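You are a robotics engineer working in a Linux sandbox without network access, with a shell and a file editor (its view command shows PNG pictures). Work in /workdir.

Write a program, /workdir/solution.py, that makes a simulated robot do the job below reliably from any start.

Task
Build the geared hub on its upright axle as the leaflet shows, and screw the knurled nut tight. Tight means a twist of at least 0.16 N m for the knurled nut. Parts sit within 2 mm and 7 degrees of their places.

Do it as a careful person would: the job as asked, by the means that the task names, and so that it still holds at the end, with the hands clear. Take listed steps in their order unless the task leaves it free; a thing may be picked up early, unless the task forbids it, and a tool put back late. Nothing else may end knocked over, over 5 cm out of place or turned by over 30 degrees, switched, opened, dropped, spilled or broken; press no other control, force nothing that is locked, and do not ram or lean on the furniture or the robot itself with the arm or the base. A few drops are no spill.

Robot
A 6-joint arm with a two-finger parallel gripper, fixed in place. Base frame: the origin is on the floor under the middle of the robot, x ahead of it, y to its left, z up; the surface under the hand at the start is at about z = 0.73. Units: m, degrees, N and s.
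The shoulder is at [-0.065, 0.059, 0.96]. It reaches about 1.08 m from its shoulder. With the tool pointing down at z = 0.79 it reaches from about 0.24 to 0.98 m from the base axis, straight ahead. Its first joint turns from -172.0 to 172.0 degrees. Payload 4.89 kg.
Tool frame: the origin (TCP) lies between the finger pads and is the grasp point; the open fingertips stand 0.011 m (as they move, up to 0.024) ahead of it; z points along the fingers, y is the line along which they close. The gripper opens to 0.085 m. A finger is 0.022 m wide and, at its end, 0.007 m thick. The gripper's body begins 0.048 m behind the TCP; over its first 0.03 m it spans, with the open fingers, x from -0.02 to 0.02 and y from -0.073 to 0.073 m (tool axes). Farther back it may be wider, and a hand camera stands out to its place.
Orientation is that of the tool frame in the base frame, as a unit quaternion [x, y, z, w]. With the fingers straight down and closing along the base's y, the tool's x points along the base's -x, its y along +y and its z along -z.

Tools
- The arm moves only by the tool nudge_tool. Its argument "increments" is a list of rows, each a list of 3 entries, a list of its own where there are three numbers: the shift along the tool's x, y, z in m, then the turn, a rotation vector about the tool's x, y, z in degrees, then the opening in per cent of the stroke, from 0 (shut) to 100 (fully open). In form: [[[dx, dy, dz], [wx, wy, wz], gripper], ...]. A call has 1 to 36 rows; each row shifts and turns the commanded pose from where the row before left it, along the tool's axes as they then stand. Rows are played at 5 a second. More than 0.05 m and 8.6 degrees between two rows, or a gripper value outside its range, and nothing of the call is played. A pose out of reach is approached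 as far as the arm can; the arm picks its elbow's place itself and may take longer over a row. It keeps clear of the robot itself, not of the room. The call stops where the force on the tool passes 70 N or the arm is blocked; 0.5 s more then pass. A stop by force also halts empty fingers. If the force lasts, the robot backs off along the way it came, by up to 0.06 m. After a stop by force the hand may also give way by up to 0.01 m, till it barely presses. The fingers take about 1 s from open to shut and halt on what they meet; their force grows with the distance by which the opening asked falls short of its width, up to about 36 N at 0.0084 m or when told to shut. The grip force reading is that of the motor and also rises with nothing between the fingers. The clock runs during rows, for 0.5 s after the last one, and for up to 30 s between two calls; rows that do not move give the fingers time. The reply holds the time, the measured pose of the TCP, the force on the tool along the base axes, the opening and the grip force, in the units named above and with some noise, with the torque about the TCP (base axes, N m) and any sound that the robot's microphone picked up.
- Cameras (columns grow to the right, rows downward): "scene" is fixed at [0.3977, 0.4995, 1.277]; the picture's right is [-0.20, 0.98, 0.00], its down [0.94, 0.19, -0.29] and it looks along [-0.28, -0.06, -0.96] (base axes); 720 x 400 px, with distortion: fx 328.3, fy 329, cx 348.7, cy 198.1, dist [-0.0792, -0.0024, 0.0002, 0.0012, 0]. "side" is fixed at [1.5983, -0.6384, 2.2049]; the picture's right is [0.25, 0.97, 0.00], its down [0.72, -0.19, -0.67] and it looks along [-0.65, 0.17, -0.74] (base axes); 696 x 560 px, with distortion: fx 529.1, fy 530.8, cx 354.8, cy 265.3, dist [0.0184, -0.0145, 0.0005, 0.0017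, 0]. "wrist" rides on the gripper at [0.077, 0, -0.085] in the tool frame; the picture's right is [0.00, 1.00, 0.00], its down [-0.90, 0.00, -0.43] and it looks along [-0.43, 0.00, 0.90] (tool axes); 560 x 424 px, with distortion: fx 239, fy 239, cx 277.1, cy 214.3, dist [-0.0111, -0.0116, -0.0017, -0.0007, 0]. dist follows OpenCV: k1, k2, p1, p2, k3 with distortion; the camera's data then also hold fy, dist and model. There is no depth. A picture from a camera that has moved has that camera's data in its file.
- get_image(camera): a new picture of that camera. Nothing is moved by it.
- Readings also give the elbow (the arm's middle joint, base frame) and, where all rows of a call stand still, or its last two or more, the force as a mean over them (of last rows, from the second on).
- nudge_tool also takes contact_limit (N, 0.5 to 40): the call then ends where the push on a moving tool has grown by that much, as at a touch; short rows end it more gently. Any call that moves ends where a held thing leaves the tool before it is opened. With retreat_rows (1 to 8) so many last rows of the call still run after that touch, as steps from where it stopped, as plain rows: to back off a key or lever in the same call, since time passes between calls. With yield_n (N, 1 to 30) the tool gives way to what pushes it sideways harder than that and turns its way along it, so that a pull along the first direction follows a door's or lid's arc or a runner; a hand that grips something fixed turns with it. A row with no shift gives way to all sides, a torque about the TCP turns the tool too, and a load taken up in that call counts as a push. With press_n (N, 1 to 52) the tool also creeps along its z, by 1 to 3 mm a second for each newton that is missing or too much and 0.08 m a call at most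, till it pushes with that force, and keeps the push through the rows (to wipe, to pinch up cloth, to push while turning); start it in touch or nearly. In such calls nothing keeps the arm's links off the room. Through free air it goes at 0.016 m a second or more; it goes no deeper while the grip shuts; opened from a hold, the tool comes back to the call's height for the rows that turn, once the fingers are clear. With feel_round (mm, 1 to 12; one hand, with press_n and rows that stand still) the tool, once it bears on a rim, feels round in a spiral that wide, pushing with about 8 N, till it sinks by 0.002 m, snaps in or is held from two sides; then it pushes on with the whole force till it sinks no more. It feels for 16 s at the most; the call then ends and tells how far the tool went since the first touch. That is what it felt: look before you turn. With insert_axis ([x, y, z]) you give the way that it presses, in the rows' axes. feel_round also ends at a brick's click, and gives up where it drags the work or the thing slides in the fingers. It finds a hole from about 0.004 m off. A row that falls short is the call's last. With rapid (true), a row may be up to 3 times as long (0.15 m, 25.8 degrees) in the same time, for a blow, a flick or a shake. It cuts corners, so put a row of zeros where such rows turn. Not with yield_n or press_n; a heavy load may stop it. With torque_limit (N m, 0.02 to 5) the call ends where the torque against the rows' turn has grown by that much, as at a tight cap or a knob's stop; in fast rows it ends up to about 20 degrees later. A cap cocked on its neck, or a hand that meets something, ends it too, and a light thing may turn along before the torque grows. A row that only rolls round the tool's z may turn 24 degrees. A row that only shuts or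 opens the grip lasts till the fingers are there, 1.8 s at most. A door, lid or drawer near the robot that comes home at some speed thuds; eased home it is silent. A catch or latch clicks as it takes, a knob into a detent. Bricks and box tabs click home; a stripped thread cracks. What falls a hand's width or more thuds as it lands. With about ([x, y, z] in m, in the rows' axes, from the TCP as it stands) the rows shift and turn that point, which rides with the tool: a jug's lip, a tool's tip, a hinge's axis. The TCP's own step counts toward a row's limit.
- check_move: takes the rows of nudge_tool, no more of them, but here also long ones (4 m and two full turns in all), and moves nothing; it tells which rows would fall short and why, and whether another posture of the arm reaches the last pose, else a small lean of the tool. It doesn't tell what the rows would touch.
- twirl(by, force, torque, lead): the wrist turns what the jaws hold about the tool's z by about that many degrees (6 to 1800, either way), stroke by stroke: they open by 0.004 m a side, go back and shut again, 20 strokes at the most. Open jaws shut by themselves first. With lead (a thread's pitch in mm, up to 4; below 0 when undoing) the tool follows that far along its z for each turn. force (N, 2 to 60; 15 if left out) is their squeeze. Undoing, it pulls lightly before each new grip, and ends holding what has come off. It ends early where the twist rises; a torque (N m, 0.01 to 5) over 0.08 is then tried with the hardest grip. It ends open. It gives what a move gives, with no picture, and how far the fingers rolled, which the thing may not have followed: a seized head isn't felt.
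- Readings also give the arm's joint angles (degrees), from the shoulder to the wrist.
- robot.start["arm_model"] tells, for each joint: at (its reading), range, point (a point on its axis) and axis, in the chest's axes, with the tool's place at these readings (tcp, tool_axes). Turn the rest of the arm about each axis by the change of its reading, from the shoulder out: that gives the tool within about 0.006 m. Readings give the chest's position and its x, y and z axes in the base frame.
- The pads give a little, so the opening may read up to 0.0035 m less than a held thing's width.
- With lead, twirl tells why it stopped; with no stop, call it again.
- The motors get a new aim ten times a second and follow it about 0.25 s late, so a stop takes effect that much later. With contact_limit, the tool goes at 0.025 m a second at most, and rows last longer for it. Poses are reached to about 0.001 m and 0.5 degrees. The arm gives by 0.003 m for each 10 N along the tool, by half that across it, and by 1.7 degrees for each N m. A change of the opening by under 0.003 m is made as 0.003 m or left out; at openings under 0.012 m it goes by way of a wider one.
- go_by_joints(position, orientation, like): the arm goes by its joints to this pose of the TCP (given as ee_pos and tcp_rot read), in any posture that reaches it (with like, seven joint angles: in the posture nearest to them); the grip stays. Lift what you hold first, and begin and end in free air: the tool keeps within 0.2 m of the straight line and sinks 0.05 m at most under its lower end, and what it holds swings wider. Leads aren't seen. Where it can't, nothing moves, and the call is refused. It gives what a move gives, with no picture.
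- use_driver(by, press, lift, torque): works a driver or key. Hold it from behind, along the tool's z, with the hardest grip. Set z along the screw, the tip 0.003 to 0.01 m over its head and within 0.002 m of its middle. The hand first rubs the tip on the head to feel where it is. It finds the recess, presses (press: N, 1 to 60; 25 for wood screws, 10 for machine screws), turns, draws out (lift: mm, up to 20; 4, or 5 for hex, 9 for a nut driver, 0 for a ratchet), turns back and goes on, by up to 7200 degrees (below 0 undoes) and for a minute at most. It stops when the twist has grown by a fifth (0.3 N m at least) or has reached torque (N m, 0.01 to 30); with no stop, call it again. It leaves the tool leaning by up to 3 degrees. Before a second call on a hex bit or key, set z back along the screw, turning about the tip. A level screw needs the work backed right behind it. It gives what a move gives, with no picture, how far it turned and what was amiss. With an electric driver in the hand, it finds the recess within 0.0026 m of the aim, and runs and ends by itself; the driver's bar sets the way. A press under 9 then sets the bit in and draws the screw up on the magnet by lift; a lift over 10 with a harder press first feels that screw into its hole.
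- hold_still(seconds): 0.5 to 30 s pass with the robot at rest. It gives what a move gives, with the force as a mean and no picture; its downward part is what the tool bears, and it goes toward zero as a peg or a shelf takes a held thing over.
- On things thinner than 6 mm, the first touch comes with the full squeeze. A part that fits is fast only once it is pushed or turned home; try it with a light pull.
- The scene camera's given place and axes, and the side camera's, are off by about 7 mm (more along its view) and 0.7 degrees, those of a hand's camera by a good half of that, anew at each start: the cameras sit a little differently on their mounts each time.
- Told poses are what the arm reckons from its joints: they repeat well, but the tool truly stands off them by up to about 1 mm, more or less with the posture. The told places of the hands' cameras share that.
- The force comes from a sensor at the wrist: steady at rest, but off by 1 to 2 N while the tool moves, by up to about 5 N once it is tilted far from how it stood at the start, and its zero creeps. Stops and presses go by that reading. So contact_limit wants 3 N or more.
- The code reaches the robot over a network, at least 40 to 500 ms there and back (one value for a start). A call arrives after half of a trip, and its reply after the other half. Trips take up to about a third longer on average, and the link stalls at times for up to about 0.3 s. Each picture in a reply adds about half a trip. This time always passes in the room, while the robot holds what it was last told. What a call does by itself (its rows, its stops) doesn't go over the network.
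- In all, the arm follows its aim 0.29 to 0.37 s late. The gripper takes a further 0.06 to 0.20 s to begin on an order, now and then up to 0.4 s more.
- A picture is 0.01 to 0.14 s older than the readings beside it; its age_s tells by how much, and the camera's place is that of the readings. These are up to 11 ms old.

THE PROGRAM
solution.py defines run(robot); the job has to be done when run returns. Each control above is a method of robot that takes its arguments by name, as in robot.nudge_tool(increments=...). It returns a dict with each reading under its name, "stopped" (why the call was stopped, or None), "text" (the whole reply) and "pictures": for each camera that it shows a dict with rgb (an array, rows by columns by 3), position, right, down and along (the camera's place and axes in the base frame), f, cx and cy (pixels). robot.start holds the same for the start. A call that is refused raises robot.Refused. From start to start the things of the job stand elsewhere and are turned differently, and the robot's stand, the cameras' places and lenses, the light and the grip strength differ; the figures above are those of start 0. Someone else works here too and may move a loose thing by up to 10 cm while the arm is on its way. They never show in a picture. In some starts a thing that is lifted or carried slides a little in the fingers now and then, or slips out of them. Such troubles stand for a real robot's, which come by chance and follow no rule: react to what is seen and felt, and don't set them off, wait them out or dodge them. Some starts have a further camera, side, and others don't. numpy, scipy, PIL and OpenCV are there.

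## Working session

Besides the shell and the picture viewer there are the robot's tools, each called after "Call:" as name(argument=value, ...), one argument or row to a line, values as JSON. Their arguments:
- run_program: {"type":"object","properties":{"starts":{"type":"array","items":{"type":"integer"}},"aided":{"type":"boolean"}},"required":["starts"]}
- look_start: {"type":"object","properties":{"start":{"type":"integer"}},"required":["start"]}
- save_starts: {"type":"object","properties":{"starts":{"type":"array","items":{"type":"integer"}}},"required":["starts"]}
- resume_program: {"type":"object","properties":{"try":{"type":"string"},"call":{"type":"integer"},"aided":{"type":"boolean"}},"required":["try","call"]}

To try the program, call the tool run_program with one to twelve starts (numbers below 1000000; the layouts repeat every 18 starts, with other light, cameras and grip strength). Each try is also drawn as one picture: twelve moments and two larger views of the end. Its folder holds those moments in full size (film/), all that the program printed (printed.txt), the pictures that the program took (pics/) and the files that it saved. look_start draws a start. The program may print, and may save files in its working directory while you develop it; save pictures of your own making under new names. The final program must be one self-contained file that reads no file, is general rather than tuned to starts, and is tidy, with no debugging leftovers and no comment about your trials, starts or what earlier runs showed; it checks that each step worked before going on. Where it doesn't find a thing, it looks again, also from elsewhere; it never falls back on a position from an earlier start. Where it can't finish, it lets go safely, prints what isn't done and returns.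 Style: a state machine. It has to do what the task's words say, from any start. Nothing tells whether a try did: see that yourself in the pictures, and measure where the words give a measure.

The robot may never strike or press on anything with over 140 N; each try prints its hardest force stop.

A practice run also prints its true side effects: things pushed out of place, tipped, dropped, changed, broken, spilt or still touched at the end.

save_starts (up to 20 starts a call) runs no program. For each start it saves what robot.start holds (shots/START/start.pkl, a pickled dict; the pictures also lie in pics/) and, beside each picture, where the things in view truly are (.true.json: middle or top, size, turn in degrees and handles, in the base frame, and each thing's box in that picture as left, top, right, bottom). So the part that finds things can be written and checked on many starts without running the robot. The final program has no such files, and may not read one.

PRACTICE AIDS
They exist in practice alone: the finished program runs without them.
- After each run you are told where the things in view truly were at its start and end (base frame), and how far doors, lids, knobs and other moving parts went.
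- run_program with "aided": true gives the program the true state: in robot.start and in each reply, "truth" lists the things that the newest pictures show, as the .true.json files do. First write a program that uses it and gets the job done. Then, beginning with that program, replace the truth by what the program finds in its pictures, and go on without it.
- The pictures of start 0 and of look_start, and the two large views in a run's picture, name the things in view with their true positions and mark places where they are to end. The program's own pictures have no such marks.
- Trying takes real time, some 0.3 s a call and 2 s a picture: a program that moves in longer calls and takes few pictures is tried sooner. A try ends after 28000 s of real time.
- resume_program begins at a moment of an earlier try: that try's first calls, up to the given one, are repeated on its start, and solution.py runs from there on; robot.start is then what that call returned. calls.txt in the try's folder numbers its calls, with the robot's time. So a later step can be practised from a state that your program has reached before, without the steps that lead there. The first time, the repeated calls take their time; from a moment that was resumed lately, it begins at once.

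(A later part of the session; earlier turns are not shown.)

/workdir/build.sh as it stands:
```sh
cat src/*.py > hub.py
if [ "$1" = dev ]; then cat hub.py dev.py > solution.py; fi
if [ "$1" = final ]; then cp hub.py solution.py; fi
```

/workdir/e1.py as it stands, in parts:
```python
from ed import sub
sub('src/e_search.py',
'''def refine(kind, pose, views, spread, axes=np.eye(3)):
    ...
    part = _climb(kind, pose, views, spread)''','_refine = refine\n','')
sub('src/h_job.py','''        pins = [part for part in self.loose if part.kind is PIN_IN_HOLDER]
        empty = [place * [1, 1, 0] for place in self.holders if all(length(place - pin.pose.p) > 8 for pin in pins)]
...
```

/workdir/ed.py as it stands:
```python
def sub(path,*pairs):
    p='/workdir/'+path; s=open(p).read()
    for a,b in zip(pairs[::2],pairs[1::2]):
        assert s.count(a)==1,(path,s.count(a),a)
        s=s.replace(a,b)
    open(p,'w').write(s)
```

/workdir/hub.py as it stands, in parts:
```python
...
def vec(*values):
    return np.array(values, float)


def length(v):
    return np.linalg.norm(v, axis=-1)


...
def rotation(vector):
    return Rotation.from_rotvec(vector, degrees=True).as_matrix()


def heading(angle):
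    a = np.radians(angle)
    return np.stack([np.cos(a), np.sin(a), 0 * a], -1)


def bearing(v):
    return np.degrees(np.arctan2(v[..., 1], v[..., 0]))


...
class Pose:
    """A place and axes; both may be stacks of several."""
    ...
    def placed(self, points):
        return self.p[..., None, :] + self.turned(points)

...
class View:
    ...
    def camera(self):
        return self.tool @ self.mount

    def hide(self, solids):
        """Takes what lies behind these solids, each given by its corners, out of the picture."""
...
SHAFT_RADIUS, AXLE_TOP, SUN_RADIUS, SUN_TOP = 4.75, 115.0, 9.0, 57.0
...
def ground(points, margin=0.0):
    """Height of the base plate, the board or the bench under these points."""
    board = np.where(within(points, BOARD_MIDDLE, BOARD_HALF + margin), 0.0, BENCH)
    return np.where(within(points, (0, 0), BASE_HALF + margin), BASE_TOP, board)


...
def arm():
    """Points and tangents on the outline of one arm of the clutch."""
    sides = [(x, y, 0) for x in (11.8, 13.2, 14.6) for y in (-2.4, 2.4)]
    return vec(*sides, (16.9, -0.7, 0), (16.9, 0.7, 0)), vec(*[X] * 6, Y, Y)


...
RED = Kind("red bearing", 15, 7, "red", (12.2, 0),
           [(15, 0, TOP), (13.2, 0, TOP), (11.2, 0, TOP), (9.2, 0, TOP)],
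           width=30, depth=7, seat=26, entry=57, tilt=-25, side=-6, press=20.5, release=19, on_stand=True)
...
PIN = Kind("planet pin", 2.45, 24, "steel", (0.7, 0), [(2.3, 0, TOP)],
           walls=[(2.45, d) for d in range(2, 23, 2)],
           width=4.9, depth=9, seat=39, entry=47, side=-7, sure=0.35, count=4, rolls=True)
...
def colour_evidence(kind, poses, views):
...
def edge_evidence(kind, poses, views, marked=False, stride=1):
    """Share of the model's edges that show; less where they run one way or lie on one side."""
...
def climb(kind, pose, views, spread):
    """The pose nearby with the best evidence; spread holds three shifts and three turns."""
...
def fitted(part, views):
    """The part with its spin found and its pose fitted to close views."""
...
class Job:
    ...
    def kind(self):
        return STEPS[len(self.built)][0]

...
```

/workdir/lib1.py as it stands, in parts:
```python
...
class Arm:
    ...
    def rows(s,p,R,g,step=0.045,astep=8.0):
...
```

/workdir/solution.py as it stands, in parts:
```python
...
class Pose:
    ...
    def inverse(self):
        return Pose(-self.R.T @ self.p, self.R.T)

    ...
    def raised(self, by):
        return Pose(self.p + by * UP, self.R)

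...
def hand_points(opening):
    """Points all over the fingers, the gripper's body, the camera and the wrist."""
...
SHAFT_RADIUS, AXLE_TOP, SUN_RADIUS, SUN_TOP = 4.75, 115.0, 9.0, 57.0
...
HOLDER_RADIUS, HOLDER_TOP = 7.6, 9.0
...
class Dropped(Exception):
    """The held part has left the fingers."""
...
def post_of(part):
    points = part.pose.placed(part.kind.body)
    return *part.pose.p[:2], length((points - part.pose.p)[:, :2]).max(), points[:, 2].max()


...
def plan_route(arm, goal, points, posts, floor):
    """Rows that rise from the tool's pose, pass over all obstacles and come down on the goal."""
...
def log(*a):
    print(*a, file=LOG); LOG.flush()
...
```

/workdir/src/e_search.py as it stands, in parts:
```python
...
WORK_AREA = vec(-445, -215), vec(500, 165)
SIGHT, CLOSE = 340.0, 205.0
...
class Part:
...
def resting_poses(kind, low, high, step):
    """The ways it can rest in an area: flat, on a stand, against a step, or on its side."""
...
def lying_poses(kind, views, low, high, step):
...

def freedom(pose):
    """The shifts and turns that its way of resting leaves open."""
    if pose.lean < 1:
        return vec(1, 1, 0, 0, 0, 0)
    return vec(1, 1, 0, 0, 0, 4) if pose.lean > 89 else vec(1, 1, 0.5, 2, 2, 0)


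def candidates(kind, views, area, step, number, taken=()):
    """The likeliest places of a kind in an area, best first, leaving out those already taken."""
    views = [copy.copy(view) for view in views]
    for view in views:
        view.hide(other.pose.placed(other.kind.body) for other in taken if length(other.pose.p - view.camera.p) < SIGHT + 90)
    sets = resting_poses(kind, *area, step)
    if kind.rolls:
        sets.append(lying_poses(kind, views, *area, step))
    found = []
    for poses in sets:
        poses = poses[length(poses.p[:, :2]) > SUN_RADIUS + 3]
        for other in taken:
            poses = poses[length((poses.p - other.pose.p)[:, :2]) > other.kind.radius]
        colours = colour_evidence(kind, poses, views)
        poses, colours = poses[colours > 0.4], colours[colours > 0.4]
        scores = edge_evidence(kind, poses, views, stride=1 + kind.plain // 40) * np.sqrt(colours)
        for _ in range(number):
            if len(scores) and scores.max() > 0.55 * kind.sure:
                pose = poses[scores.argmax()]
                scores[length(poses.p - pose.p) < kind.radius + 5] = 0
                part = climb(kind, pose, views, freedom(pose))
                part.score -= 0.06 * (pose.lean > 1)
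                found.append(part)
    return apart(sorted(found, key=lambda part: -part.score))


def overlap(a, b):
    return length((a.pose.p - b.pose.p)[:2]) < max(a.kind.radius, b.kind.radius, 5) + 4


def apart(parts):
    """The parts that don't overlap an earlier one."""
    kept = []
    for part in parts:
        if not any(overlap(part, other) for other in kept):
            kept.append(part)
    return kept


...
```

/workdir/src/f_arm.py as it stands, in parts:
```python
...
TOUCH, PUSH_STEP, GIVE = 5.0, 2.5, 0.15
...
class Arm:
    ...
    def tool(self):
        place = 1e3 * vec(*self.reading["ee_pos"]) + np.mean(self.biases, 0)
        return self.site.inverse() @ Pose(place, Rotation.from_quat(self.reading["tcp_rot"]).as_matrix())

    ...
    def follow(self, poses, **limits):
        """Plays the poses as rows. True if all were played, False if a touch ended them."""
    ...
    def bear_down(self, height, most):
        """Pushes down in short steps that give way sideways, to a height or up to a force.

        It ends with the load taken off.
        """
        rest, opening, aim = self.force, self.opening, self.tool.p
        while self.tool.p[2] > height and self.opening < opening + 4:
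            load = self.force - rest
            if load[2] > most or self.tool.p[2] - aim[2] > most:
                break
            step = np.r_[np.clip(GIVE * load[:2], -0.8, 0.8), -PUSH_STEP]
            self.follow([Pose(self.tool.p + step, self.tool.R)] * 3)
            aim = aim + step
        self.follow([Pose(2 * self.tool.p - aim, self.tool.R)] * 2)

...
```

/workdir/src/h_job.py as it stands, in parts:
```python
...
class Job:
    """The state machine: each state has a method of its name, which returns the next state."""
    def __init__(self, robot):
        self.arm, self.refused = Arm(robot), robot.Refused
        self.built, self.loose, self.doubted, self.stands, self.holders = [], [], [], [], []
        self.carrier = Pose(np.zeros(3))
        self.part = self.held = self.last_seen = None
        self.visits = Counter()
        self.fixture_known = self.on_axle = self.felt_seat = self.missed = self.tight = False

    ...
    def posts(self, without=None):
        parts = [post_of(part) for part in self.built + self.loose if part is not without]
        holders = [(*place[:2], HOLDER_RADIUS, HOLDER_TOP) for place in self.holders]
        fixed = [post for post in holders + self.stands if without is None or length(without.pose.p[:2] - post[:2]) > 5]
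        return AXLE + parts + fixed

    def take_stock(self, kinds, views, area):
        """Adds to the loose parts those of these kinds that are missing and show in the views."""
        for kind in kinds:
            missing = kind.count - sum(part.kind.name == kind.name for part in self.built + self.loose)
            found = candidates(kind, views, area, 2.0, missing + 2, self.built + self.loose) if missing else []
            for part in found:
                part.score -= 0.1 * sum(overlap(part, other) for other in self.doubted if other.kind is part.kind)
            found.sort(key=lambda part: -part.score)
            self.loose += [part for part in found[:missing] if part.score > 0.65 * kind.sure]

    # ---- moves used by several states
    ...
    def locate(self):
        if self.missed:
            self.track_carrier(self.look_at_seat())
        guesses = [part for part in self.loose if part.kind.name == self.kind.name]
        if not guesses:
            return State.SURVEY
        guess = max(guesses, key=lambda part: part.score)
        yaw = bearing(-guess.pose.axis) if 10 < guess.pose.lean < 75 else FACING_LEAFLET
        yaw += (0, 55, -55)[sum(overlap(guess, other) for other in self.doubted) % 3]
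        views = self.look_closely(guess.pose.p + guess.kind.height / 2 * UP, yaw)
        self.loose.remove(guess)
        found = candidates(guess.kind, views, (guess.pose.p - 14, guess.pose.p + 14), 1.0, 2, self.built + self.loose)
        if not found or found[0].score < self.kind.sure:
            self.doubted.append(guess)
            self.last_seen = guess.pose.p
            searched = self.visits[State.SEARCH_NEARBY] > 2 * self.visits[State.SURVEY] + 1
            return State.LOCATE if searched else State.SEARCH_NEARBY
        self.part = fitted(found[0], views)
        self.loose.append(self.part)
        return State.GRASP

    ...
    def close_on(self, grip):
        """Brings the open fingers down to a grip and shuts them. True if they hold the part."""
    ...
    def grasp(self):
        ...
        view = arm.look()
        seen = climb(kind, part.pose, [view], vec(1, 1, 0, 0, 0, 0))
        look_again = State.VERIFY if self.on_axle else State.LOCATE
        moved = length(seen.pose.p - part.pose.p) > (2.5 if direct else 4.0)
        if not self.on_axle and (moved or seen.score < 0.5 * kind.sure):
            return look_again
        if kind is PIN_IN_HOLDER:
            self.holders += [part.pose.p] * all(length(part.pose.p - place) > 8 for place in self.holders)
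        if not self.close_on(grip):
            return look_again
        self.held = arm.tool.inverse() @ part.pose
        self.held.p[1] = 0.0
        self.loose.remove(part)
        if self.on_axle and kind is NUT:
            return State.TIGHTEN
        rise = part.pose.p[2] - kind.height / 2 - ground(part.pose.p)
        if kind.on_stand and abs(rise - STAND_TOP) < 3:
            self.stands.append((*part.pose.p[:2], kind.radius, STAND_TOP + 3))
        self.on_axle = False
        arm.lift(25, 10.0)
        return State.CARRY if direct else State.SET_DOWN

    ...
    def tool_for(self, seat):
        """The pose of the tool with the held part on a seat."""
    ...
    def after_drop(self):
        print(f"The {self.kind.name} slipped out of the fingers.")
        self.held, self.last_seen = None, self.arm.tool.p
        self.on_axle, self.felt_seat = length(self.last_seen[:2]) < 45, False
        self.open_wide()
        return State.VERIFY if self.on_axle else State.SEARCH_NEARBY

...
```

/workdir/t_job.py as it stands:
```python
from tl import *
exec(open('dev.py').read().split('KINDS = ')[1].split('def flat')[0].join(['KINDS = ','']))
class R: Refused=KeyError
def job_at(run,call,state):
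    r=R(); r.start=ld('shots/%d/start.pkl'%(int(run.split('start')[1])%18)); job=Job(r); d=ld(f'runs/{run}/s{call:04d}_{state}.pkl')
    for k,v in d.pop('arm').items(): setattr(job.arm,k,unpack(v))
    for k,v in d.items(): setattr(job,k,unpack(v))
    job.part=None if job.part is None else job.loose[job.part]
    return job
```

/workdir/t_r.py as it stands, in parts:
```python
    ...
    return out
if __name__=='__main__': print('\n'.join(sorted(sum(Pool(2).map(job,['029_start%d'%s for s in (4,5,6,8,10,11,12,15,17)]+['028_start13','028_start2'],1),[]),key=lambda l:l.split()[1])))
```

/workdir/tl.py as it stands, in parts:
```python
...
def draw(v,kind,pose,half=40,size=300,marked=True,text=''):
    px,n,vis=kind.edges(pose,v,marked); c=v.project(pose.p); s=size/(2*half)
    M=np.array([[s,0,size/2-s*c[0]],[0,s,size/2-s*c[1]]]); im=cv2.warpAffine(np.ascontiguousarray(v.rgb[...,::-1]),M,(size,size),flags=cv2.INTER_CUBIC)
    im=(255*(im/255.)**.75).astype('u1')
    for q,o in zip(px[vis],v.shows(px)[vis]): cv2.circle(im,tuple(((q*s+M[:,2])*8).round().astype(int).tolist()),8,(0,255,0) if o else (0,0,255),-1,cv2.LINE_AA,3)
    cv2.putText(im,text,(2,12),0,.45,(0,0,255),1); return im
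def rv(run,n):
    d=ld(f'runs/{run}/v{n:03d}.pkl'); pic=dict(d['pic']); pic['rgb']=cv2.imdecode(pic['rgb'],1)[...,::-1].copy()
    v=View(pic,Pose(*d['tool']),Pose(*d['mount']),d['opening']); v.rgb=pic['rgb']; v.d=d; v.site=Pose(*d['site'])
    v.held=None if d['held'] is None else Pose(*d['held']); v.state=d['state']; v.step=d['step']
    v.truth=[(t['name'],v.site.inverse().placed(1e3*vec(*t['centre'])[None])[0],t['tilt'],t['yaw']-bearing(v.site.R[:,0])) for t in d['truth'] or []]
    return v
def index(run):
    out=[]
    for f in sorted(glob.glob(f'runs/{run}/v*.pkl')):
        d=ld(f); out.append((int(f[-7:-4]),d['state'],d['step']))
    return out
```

```bash
cd /workdir && export OMP_NUM_THREADS=1 OPENBLAS_NUM_THREADS=1 && grep -h "dropped at" -B1 runs/0[23]*/log.txt | grep -c dropped; for r in runs/02[89]* runs/031*; do awk -v r=$r '/^AFTER_DROP/{s=$0} /dropped at/{d=$0; f=1} f&&/truth|over/{print r, s, d, substr($0,index($0,"TRUE")); f=0}' $r/log.txt; done; cat util.py; python - <<'E'
from tl import *
run='031_start5'
ns=[n for n,s,_ in index(run) if s=='VERIFY'][:2]
ims=[]
for n in ns:
    v=rv(run,n); ims.append(draw(v,RED,Pose(vec(0.6,0,53.8)),half=70,size=500))
cv2.imwrite('t.png',np.hstack(ims))
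E
```

```text
13
runs/029_start10 AFTER_DROP step 2 planet pin call 181   dropped at [275.45, -131.33, 64.16] TRUE [275.0, -125.3, 11.6] tilt 0 yaw 0
runs/029_start10 AFTER_DROP step 11 gear ring call 528   dropped at [-278.26, -129.84, 94.74] TRUE [-323.0, -145.7, 11.6] tilt 0 yaw -78
runs/029_start15 AFTER_DROP step 1 planet cage call 165   dropped at [-268.89, -49.57, 93.56] TRUE [-312.8, -61.9, 7.6] tilt 0 yaw 139
runs/029_start15 AFTER_DROP step 2 planet pin call 228   dropped at [274.44, -132.19, 63.55] TRUE [274.1, -125.5, 12.6] tilt 0 yaw 1
runs/029_start15 AFTER_DROP step 3 planet pin call 291   dropped at [275.13, -132.38, 63.75] TRUE [274.1, -125.5, 12.6] tilt 0 yaw 9
runs/029_start4 AFTER_DROP step 4 planet pin call 281   dropped at [124.56, -132.24, 64.15] TRUE [125.2, -126.4, 12.1] tilt 0 yaw -18
runs/029_start4 AFTER_DROP step 13 hub shell call 609   dropped at [-186.17, -0.51, 134.97] TRUE [-258.5, 1.7, 27.1] tilt 0 yaw 49
runs/029_start5 AFTER_DROP step 4 planet pin call 279   dropped at [176.09, -132.33, 63.88] TRUE [174.7, -126.1, 11.2] tilt 0 yaw -1
runs/029_start9 AFTER_DROP step 1 planet cage call 151   dropped at [-199.44, -146.88, 55.02] TRUE [-199.2, -150.6, 6.8] tilt 0 yaw -95
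runs/029_start9 AFTER_DROP step 4 planet pin call 281   dropped at [99.02, -45.03, 119.32] TRUE [125.5, -51.5, 1.8] tilt 90 yaw 215
runs/029_start9 AFTER_DROP step 5 planet pin call 485   dropped at [179.05, -144.47, 32.69] TRUE [155.1, -113.8, 1.8] tilt 90 yaw 172
runs/031_start27 AFTER_DROP step 1 planet cage call 151   dropped at [-26.77, -15.03, 154.32] TRUE [-75.4, -47.5, 18.0] tilt 26 yaw -106
runs/031_start5 AFTER_DROP step 0 red bearing call 78   dropped at [0.06, 4.32, 150.47] TRUE [0.6, 0.0, 53.8] tilt 26 yaw 4
import cv2, numpy as np, json, glob, pickle
def montage(ims, cols, path=None):
    h=max(i.shape[0] for i in ims); w=max(i.shape[1] for i in ims)
    rows=(len(ims)+cols-1)//cols
    M=np.zeros((rows*h,cols*w,3),np.uint8)
    for k,i in enumerate(ims):
        if i.ndim==2: i=np.dstack([i]*3)
        M[k//cols*h:k//cols*h+i.shape[0],k%cols*w:k%cols*w+i.shape[1]]=i
    if path: cv2.imwrite(path,M)
    return M
def proj(c,P):
    P=np.asarray(P,float); sh=P.shape[:-1]; P=P.reshape(-1,3)-c['position']
    Q=np.stack([P@c['right'],P@c['down'],P@c['along']],-1)
    K=np.array([[c['f'],0,c['cx']],[0,c['fy'],c['cy']],[0,0,1]])
    return cv2.projectPoints(Q,np.zeros(3),np.zeros(3),K,np.array(c['dist'],float))[0].reshape(*sh,2)
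def crop(c,P,half,size=320,flip=True,gamma=1.0):
    u,v=proj(c,P); s=size/(2*half)
    M=np.array([[s,0,size/2-s*u],[0,s,size/2-s*v]])
    im=cv2.warpAffine(c['rgb'][...,::-1].copy(),M,(size,size),flags=cv2.INTER_CUBIC)
    if gamma!=1: im=(255*(im/255.)**gamma).astype('u1')
    return cv2.rotate(im,cv2.ROTATE_180) if flip else im
def ld(p): return pickle.load(open(p,'rb'))
```

View /workdir/t.png

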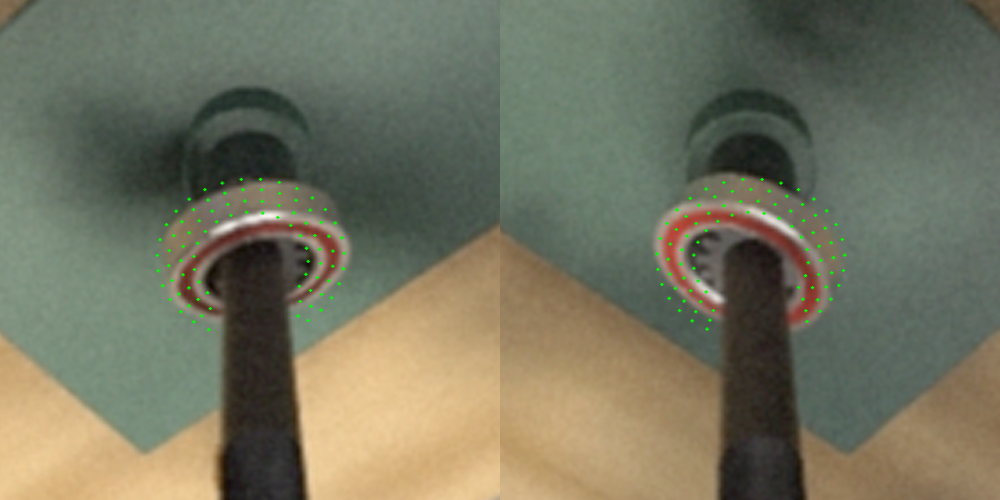

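```bash
cd /workdir && export OMP_NUM_THREADS=1 OPENBLAS_NUM_THREADS=1 && python - <<'E'
from ed import sub
sub('src/f_arm.py',
'''        It ends with the load taken off.
        """
        rest, opening, aim = self.force, self.opening, self.tool.p
        while self.tool.p[2] > height and self.opening < opening + 4:
            load = self.force - rest
            if load[2] > most or self.tool.p[2] - aim[2] > most:
                break
            step = np.r_[np.clip(GIVE * load[:2], -0.8, 0.8), -PUSH_STEP]
            self.follow([Pose(self.tool.p + step, self.tool.R)] * 3)
            aim = aim + step
''','''        Close above that height, two steps without headway end it too. It ends with the load taken off.
        """
        rest, opening, aim, levels = self.force, self.opening, self.tool.p, [np.inf] * 2
        while self.tool.p[2] > height and self.opening < opening + 4:
            load = self.force - rest
            levels.append(self.tool.p[2])
            stalled = levels[-3] - levels[-1] < 0.9 and levels[-1] < height + 3
            if stalled or load[2] > most or levels[-1] - aim[2] > most:
                break
            step = np.r_[np.clip(GIVE * load[:2], -0.8, 0.8), -PUSH_STEP]
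            self.follow([Pose(self.tool.p + step, self.tool.R)] * 3)
            aim = aim + step
''')
E
for r in runs/031_start{1,2,3,6,14,27}; do echo $r; awk '/^PRESS/{f=1; printf "\n%s: ", $4} /^VERIFY/{f=0} f&&/ r3 \[/{gsub(/[\[\],]/,""); printf "%.1f/%.0f ", $6, $13}' $r/log.txt; echo; done
```

```text
runs/031_start1

red: 75.3/5 75.3/9 75.3/12 75.2/17 73.7/18 71.0/17 68.3/18 70.6/5 70.6/8 70.5/13 70.5/17 69.0/18 65.5/18 63.4/18 60.9/18 58.8/18 58.5/21 58.4/27 58.4/30 58.3/36 58.2/39 58.2/43 58.2/48 
blue: 143.3/7 143.2/10 143.2/15 143.2/18 142.9/21 141.1/24 139.9/26 136.9/26 135.1/26 132.5/26 131.6/28 126.8/25 125.0/26 122.3/26 118.8/25 117.0/26 115.1/25 112.3/25 111.7/28 111.7/33 111.6/37 111.5/40 111.5/46 111.5/49 
runs/031_start2

red: 75.8/7 75.7/11 75.6/14 75.5/21 75.5/25 66.7/12 68.3/6 68.2/13 66.7/15 65.0/15 62.3/15 59.7/16 58.3/20 58.5/24 58.4/30 58.4/34 58.4/41 58.3/46 58.3/50 
blue: 142.9/5 142.9/11 141.9/14 140.8/16 138.5/16 136.0/17 132.9/16 131.0/16 129.1/16 126.4/16 123.7/16 121.2/16 118.4/16 115.7/16 113.8/16 111.3/18 111.3/22 111.2/26 111.2/32 111.2/36 111.2/42 111.1/46 111.1/52 
runs/031_start3

red: 74.9/5 74.9/10 74.9/13 74.8/19 72.8/19 70.1/20 67.3/20 69.7/5 69.6/10 69.6/14 68.1/18 65.9/19 64.1/19 61.1/19 58.4/18 58.1/22 58.1/29 58.0/34 58.2/41 58.1/45 
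blue: 142.8/4 142.8/10 142.8/14 142.7/19 142.4/22 140.4/24 139.5/27 136.3/26 134.3/26 132.1/27 129.3/26 127.4/26 124.0/26 121.6/26 119.5/26 117.1/27 114.5/27 111.2/26 111.1/30 111.0/35 111.0/40 110.9/44 110.9/50 
runs/031_start6

red: 75.7/5 75.6/12 75.6/16 74.2/19 72.0/18 69.5/19 72.1/4 72.1/12 72.0/17 69.5/18 67.4/18 64.9/18 62.5/18 60.3/18 58.8/21 58.7/26 58.6/32 58.6/38 58.7/45 58.6/48 
blue: 143.4/8 143.4/12 143.3/18 142.9/20 141.2/22 139.9/24 137.6/24 134.8/24 132.3/24 129.9/24 127.2/24 124.2/24 121.6/24 119.6/24 116.9/24 114.4/24 112.1/24 111.8/28 111.8/32 111.6/37 111.6/43 111.6/47 111.0/51 
runs/031_start14

red: 75.2/6 75.2/11 75.1/15 75.1/20 75.0/24 74.8/29 71.6/26 69.4/26 71.9/4 71.9/10 71.8/15 71.8/22 71.0/24 69.9/28 67.8/28 64.4/27 62.6/29 59.9/28 58.4/30 58.4/36 58.6/41 58.5/46 
blue: 142.5/4 142.5/10 141.3/12 139.8/14 136.8/14 134.7/14 131.7/14 130.7/16 126.8/14 124.6/14 121.9/14 119.9/14 117.6/14 114.7/14 112.2/14 111.2/16 111.2/22 111.1/25 111.1/31 111.1/35 111.1/41 111.0/44 111.0/50 
runs/031_start27

red: 73.5/7 73.4/11 73.4/15 73.3/20 72.1/22 71.3/25 69.4/26 71.9/6 71.9/13 71.8/18 71.8/24 71.1/27 67.8/26 65.6/27 62.8/27 60.8/26 58.3/27 58.2/32 58.2/36 58.1/43 58.1/48 
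blue: 142.8/6 142.8/11 142.4/15 141.0/17 139.4/18 136.7/18 133.8/19 131.6/19 128.7/18 126.0/18 123.4/17 121.1/18 118.3/18 116.2/18 113.8/18 111.8/18 111.5/23 111.5/27 111.4/33 111.4/37 111.4/42 111.4/46 111.4/52 
```

```bash
cd /workdir && export OMP_NUM_THREADS=1 OPENBLAS_NUM_THREADS=1 && cat > t_tum.py <<'E'
from tl import *
def tumbled_poses(kind, low, high, count=150000):
    dice = np.random.default_rng(0)
    leans = heading(dice.uniform(0, 360, count)) * 45 * np.sqrt(dice.uniform(size=(count, 1)))
    return Pose(dice.uniform(low, high, (count, 3)), rotation(leans))
def best(kind, poses, views, number):
    colours = colour_evidence(kind, poses, views)
    poses, colours = poses[colours > 0.4], colours[colours > 0.4]
    scores = edge_evidence(kind, poses, views, stride=1 + kind.plain // 40) * np.sqrt(colours)
    out=[]
    for i in np.argsort(-scores)[:number]:
        part = climb(kind, poses[i], views, vec(1.2,1.2,1.2,5,5,0))
        out.append(part)
    return sorted(out,key=lambda p:-p.score), len(scores)
if __name__=='__main__':
    run='031_start5'
    V=[rv(run,n) for n,s,_ in index(run) if s=='VERIFY'][:2]
    for count in (10000,50000,200000):
        t0=time.time(); C,n=best(RED,tumbled_poses(RED,vec(-10,-10,29),vec(10,10,66),count),V,8)
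        print(count,n,'%.1fs'%(time.time()-t0),[(c.pose.p.round(1).tolist(),round(c.pose.lean),round(float(c.score),2)) for c in C[:4]])
    f=fitted(C[0],V); print(f.pose.p,f.pose.lean,bearing(f.pose.axis))
E
sh build.sh; python t_tum.py
```

```text
10000 17 0.2s [([-0.2, 0.4, 54.9], 25, 0.69), ([-0.1, 0.4, 55.0], 28, 0.69), ([0.8, 1.6, 52.9], 27, 0.69), ([1.0, 1.5, 53.4], 26, 0.69)]
50000 83 0.2s [([0.9, 1.7, 53.1], 26, 0.7), ([1.0, 2.0, 52.9], 26, 0.69), ([0.6, 1.7, 53.0], 28, 0.69), ([2.1, -0.6, 56.5], 33, 0.64)]
200000 342 0.4s [([1.0, 1.8, 52.6], 24, 0.7), ([0.9, 1.7, 52.9], 25, 0.7), ([0.7, 1.8, 52.7], 24, 0.7), ([0.8, 1.6, 53.1], 27, 0.7)]
[ 0.45  1.19 53.73] 25.81111366012097 76.4239724136664
```

```bash
cd /workdir && export OMP_NUM_THREADS=1 OPENBLAS_NUM_THREADS=1 && python - <<'E'
from ed import sub
s=open('src/e_search.py').read()
a=s.index('def freedom(pose):'); b=s.index('def overlap(a, b):')
s=s[:a]+'''def freedom(pose):
    """The shifts and turns that its way of resting leaves open."""
    if pose.lean < 1:
        return vec(1, 1, 0, 0, 0, 0)
    return vec(1, 1, 0, 0, 0, 4) if pose.lean > 89 else vec(1, 1, 0.8, 3.5, 3.5, 0)


def tumbled_poses(kind, low, high, post, count=60000):
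    """Random poses in an area, propped against a post, lying on it or hanging round it."""
    x, y, radius, top = post
    reach, dice = radius + kind.radius, np.random.default_rng(0)
    low, high = np.maximum(low[:2], vec(x, y) - reach), np.minimum(high[:2], vec(x, y) + reach)
    if (low > high).any():
        return Pose(np.zeros((0, 3)), np.zeros((0, 3, 3)))
    places, leans = dice.uniform(low, high, (count, 2)), 50 * np.sqrt(dice.uniform(size=count))
    foot = np.maximum(ground(places), dice.uniform(-10, top + 1, count))
    heights = foot + heading(leans) @ [kind.height / 2, kind.radius, 0]
    return Pose(np.c_[places, heights], rotation(leans[:, None] * heading(dice.uniform(0, 360, count))))


def best_of(kind, poses, views, number, spacing):
    """The likeliest of these poses, some way apart, each moved to where the evidence is best."""
    colours = colour_evidence(kind, poses, views)
    poses, colours = poses[colours > 0.4], colours[colours > 0.4]
    scores = edge_evidence(kind, poses, views, stride=1 + kind.plain // 40) * np.sqrt(colours)
    found = []
    while len(found) < number and len(scores) and scores.max() > 0.55 * kind.sure:
        pose = poses[scores.argmax()]
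        scores[length(poses.p - pose.p) < spacing] = 0
        found.append(climb(kind, pose, views, freedom(pose)))
        found[-1].score -= 0.06 * (pose.lean > 1)
    return found


def candidates(kind, views, area, step, number, taken=()):
    """The likeliest resting places of a kind in an area, leaving out those already taken."""
    views = [copy.copy(view) for view in views]
    for view in views:
        near = [other for other in taken if length(other.pose.p - view.camera.p) < SIGHT + 90]
        view.hide(other.pose.placed(other.kind.body) for other in near)
    sets = resting_poses(kind, *area, step)
    if kind.rolls:
        sets.append(lying_poses(kind, views, *area, step))
    found = []
    for poses in sets:
        poses = poses[length(poses.p[:, :2]) > SUN_RADIUS + 3]
        for other in taken:
            poses = poses[length((poses.p - other.pose.p)[:, :2]) > other.kind.radius]
        found += best_of(kind, poses, views, number, kind.radius + 5)
    return found


def tumbled_candidates(kind, views, area, posts):
    """The likeliest poses in which a fall may have left it on or against one of the posts."""
    found = []
    for post in posts:
        poses = tumbled_poses(kind, *area, post)
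        for x, y, radius, top in posts:
            inside = (length(poses.p[:, :2] - [x, y]) < radius) & (poses.p[:, 2] < top)
            poses = poses[~inside | (radius <= SUN_RADIUS)]
        found += best_of(kind, poses, views, 4, 3.0)
    return [Part(kind, part.pose, part.score - 0.06) for part in found]


'''+s[b:]
open('src/e_search.py','w').write(s)
sub('src/e_search.py','''def apart(parts):
    """The parts that don't overlap an earlier one."""
    kept = []
    for part in parts:
''','''def apart(parts):
    """The parts that don't overlap a likelier one, best first."""
    kept = []
    for part in sorted(parts, key=lambda part: -part.score):
''')
sub('src/h_job.py','''    def take_stock(self, kinds, views, area):
        """Adds to the loose parts those of these kinds that are missing and show in the views."""
        for kind in kinds:
            missing = kind.count - sum(part.kind.name == kind.name for part in self.built + self.loose)
            found = candidates(kind, views, area, 2.0, missing + 2, self.built + self.loose) if missing else []
            for part in found:
                part.score -= 0.1 * sum(overlap(part, other) for other in self.doubted if other.kind is part.kind)
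            found.sort(key=lambda part: -part.score)
            self.loose += [part for part in found[:missing] if part.score > 0.65 * kind.sure]
''','''    def doubts(self, part):
        return sum(overlap(part, other) for other in self.doubted if other.kind is part.kind)

    def sightings(self, kind, views, area, step, number):
        """Where the views show this kind of part, best first; places that failed before count less."""
        found = candidates(kind, views, area, step, number, self.built + self.loose)
        unclear = all(part.score < kind.sure + 0.15 for part in found)
        if unclear and self.fallen and kind is self.kind and kind is not PIN:
            found += tumbled_candidates(kind, views, area, self.posts())
        return apart(Part(kind, part.pose, part.score - 0.05 * self.doubts(part)) for part in found)

    def take_stock(self, kinds, views, area):
        """Adds to the loose parts those of these kinds that are missing and show in the views."""
        for kind in sorted(kinds, key=lambda kind: self.fallen and kind is self.kind):
            missing = kind.count - sum(part.kind.name == kind.name for part in self.built + self.loose)
            found = self.sightings(kind, views, area, 2.0, missing + 2) if missing else []
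            self.loose += [part for part in found[:missing] if part.score > 0.65 * kind.sure]
''',
'''(0, 55, -55)[sum(overlap(guess, other) for other in self.doubted) % 3]''','''(0, 55, -55)[self.doubts(guess) % 3]''',
'''        found = candidates(guess.kind, views, (guess.pose.p - 14, guess.pose.p + 14), 1.0, 2, self.built + self.loose)
''','''        found = self.sightings(guess.kind, views, (guess.pose.p - 14, guess.pose.p + 14), 1.0, 2)
''',
'''        if not self.close_on(grip):
            return look_again''','''        if not self.close_on(grip):
            self.doubted.append(part)
            return look_again''',
'self.fixture_known = self.on_axle = self.felt_seat = self.missed = self.tight = False',
'self.fixture_known = self.on_axle = self.felt_seat = self.missed = self.fallen = self.tight = False',
'''        self.on_axle = False
        self.visits.clear()''','''        self.on_axle = self.fallen = False
        self.doubted.clear()
        self.visits.clear()''',
'''        self.held, self.last_seen = None, self.arm.tool.p
''','''        self.held, self.fallen, self.last_seen = None, True, self.arm.tool.p
''')
E
sh build.sh; cat > t_tum.py <<'E'
from t_job import *
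run,call=sys.argv[1],int(sys.argv[2]); state=sys.argv[3] if len(sys.argv)>3 else 'SEARCH_NEARBY'
job=job_at(run,call,state); job.fallen=True
I=[(n,s,ld(f'runs/{run}/v{n:03d}.pkl')['call']) for n,s,_ in index(run)]
V=[rv(run,n) for n,s,c in I if c>call][:dict(SEARCH_NEARBY=4,SURVEY=12)[state]]
area = np.clip(job.last_seen[:2] + vec(-150, 150)[:, None], *WORK_AREA) if state!='SURVEY' else WORK_AREA
print([t for t in V[0].truth if t[0]==job.kind.name])
t0=time.time(); print('rest',[(c.pose.p.round(1).tolist(),round(c.pose.lean),round(float(c.score),2)) for c in apart(candidates(job.kind,V,area,2.0,3,job.built+job.loose))[:3]],time.time()-t0)
t0=time.time(); print('tumb',[(c.pose.p.round(1).tolist(),round(c.pose.lean),round(float(c.score),2)) for c in apart(tumbled_candidates(job.kind,V,area,job.posts()))[:4]],time.time()-t0)
E
python t_tum.py 031_start5 86; for r in 031_start27 029_start10 029_start15 029_start4; do for f in runs/$r/s*_SEARCH_NEARBY.pkl; do c=$(basename $f | cut -c2-5); echo $r $c; python t_tum.py $r $((10#$c)) 2>&1 | cut -c1-260; done; done
```

```text
[('red bearing', array([ 0.65,  0.05, 53.84]), 26, np.float64(4.090447010917377))]
rest [] 0.19667387008666992
tumb [([0.7, 1.6, 52.7], 26, 0.53)] 1.9995875358581543
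031_start27 0159
[('planet cage', array([-75.43, -47.5 ,  18.03]), 26, np.float64(-105.84693432994976))]
rest [([-73.9, -47.5, 20.0], 31, 0.58)] 0.23986458778381348
tumb [([-77.2, -48.5, 13.5], 18, 0.52)] 3.5463924407958984
031_start27 0388
[('planet gear', array([ 23.79, 131.66,   5.03]), 0, np.float64(-107.84693432994976)), ('planet gear', array([50.06, 94.25,  5.03]), 0, np.float64(-107.84693432994976)), ('planet gear', array([  -5.07, -182.37,   -3.97]), 90, np.float64(180.15306567005024)), (
rest [([49.1, 94.2, 5.0], 0, 0.77)] 0.3423311710357666
tumb [([26.3, 130.3, 8.5], 8, 0.7), ([-0.6, 20.0, 46.7], 42, 0.45), ([5.5, -11.3, 53.1], 20, 0.22), ([22.4, 4.2, 57.5], 22, 0.22)] 2.5066277980804443
029_start10 0183
[('planet pin', array([ 125.  , -125.62,   11.62]), 0, np.float64(0.1355609530865966)), ('planet pin', array([ 175.  , -125.5 ,   11.62]), 0, np.float64(0.1355609530865966)), ('planet pin', array([ 225.  , -125.39,   11.62]), 0, np.float64(0.1355609530865966))
rest [([274.3, -123.9, 12.0], 0, 0.5), ([263.4, -184.0, -9.6], 90, 0.43)] 0.49326086044311523
tumb [([224.0, -123.2, 12.0], 7, 0.56), ([274.0, -123.5, 13.0], 6, 0.48), ([174.3, -124.3, 14.1], 7, 0.47), ([125.2, -123.9, 13.0], 4, 0.32)] 3.009915828704834
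029_start10 0530
[('gear ring', array([-322.95, -145.68,   11.62]), 0, np.float64(-77.8644390469134))]
rest [([-322.8, -143.8, 12.0], 0, 0.86)] 0.24865984916687012
tumb [([-382.7, -23.6, 54.4], 7, 0.48)] 0.6641874313354492
029_start15 0167
[('planet cage', array([-312.84,  -61.91,    7.58]), 0, np.float64(138.94605854769006))]
rest [([-313.0, -61.2, 7.0], 0, 0.85)] 0.2123262882232666
tumb [([-387.7, 64.0, 64.9], 12, 0.43), ([-201.8, -153.2, 24.7], 7, 0.43), ([-133.2, -26.3, 16.5], 25, 0.23)] 1.528149127960205
029_start15 0230
[('planet pin', array([ 124.1 , -125.32,   12.58]), 0, np.float64(-0.05394145230995391)), ('planet pin', array([ 174.1 , -125.37,   12.58]), 0, np.float64(-0.05394145230995391)), ('planet pin', array([ 224.1 , -125.41,   12.58]), 0, np.float64(-0.0539414523099
rest [([274.1, -125.0, 12.0], 0, 0.45)] 0.47182536125183105
tumb [([173.6, -124.2, 12.2], 6, 0.71), ([222.9, -123.9, 12.1], 12, 0.6), ([273.5, -125.3, 13.1], 4, 0.4), ([124.6, -125.3, 15.7], 9, 0.34)] 3.0500128269195557
029_start15 0293
[('planet pin', array([ 124.1 , -125.32,   12.58]), 0, np.float64(-0.05394145230995391)), ('planet pin', array([ 174.1 , -125.37,   12.58]), 0, np.float64(-0.05394145230995391)), ('planet pin', array([ -0.8 , -16.2 ,  51.58]), 0, np.float64(0.946058547690046))
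rest [([275.0, -125.3, 12.0], 0, 0.38)] 0.3864767551422119
tumb [([174.1, -124.6, 14.3], 6, 0.72), ([274.3, -124.1, 11.9], 7, 0.42), ([125.4, -125.9, 16.8], 9, 0.34), ([193.7, -72.6, 16.3], 30, 0.3)] 2.8030202388763428
029_start4 0283
[('planet pin', array([ 125.2 , -126.35,   12.09]), 0, np.float64(-18.15207447040961)), ('planet pin', array([ 175.2 , -126.48,   12.09]), 0, np.float64(-0.1520744704096101)), ('planet pin', array([  0.49, -17.02,  51.09]), 0, np.float64(-2.15207447040961)), (
rest [([124.1, -125.6, 12.0], 0, 0.43), ([15.0, -167.3, 2.4], 90, 0.17)] 0.3887810707092285
tumb [([-0.2, 7.3, 100.8], 18, 0.72), ([124.2, -124.3, 12.1], 6, 0.5), ([9.4, -1.7, 58.4], 6, 0.48), ([175.3, -124.5, 12.6], 7, 0.44)] 2.846876382827759
029_start4 0611
[('hub shell', array([-258.46,    1.67,   27.09]), 0, np.float64(48.84792552959039))]
rest [([-259.0, 3.9, 27.5], 0, 0.75)] 0.25843286514282227
tumb [([-36.1, 3.0, 80.1], 32, 0.12)] 6.824945688247681
```

```bash
cd /workdir && export OMP_NUM_THREADS=1 OPENBLAS_NUM_THREADS=1 && python - <<'E'
from ed import sub
sub('src/e_search.py','''def candidates(kind, views, area, step, number, taken=()):
    """The likeliest resting places of a kind in an area, leaving out those already taken."""
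    views = [copy.copy(view) for view in views]
    for view in views:
        near = [other for other in taken if length(other.pose.p - view.camera.p) < SIGHT + 90]
        view.hide(other.pose.placed(other.kind.body) for other in near)
    sets = resting_poses(kind, *area, step)
''','''def masked(views, parts):
    """Copies of the views with these parts taken out."""
    views = [copy.copy(view) for view in views]
    for view in views:
        near = [part for part in parts if length(part.pose.p - view.camera.p) < SIGHT + 90]
        view.hide(part.pose.placed(part.kind.body) for part in near)
    return views


def candidates(kind, views, area, step, number, taken=()):
    """The likeliest resting places of a kind in an area, leaving out those already taken."""
    views, sets = masked(views, taken), resting_poses(kind, *area, step)
''')
sub('src/h_job.py','''            found += tumbled_candidates(kind, views, area, self.posts())
''','''            others = self.loose + [part for part in self.built if part.kind is kind]
            found += tumbled_candidates(kind, masked(views, others), area, self.posts())
''')
sub('t_tum.py','tumbled_candidates(job.kind,V,','tumbled_candidates(job.kind,masked(V,job.loose+[p for p in job.built if p.kind is job.kind]),')
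E
sh build.sh;python t_tum.py 031_start5 86; for a in "031_start27 159" "031_start27 388" "029_start10 530" "029_start15 167"; do python t_tum.py $a 2>&1 | cut -c1-260; done
cat > stress.py <<'E'

# practice only: lets each part fall once on its way, to try the recovery
_carry = Job.carry
STRESS = dict(done=set())
def carry(self):
    arm, step = self.arm, len(self.built)
    if 'dice' not in STRESS:
        STRESS['dice'] = np.random.default_rng(int(arm.first_view.image.sum()) % 100000)
        STRESS['first'] = STRESS['dice'].choice(FIRSTS); log('  stress from', STRESS['first'])
    dice = STRESS['dice']
    if step >= STRESS['first'] and step not in STRESS['done'] and (step not in (3, 4, 7, 8) or dice.uniform() < 0.3):
        STRESS['done'].add(step)
        goal = self.tool_for(self.seat).raised(AXLE_TOP + 10 - self.kind.seat)
        points = np.r_[hand_points(arm.opening), self.held.placed(self.kind.body)]
        floor = max([HOLDER_TOP + 15] + [post_of(part)[3] for part in self.loose])
        route = plan_route(arm, goal, points, self.posts(), floor)
        k = min(int(dice.uniform(0.35, 1.1) * len(route)), 32)
        poses = (route + [goal] * 8)[:k + 3]; rows = []
        for i, (last, pose) in enumerate(zip([arm.tool] + poses, poses)):
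            s = last.inverse() @ pose
            rows.append([(s.p / 1e3).tolist(), Rotation.from_matrix(s.R).as_rotvec(degrees=True).tolist(), 0 if i < k - 1 else min(100, (self.kind.width + 20) / .85)])
        arm.reading = arm.robot.nudge_tool(increments=rows)
        arm.held_width = None; arm.stroke = rows[-1][2]
        log('  forced drop in row', k, 'of', len(route))
        raise Dropped()
    return _carry(self)
Job.carry = carry
E
echo "FIRSTS = [0, 0, 2, 6, 9, 11, 13]" > firsts.py; sh build.sh dev; cat stress.py firsts.py >> solution.py; python -c "import solution"
```

```text
[('red bearing', array([ 0.65,  0.05, 53.84]), 26, np.float64(4.090447010917377))]
rest [] 0.21001744270324707
tumb [([0.7, 1.6, 52.7], 26, 0.53)] 1.9489984512329102
[('planet cage', array([-75.43, -47.5 ,  18.03]), 26, np.float64(-105.84693432994976))]
rest [([-73.9, -47.5, 20.0], 31, 0.58)] 0.23990654945373535
tumb [([-77.2, -48.2, 13.5], 19, 0.52)] 3.8207528591156006
[('planet gear', array([ 23.79, 131.66,   5.03]), 0, np.float64(-107.84693432994976)), ('planet gear', array([50.06, 94.25,  5.03]), 0, np.float64(-107.84693432994976)), ('planet gear', array([  -5.07, -182.37,   -3.97]), 90, np.float64(180.15306567005024)), (
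rest [([49.1, 94.2, 5.0], 0, 0.77)] 0.29872679710388184
tumb [([-1.0, 19.4, 47.5], 41, 0.47), ([5.5, -11.3, 53.1], 20, 0.22), ([22.4, 4.2, 57.5], 22, 0.22)] 2.3581793308258057
[('gear ring', array([-322.95, -145.68,   11.62]), 0, np.float64(-77.8644390469134))]
rest [([-322.8, -143.8, 12.0], 0, 0.86)] 0.2511560916900635
tumb [] 0.4347388744354248
[('planet cage', array([-312.84,  -61.91,    7.58]), 0, np.float64(138.94605854769006))]
rest [([-313.0, -61.2, 7.0], 0, 0.85)] 0.24152708053588867
tumb [] 0.948972225189209
```

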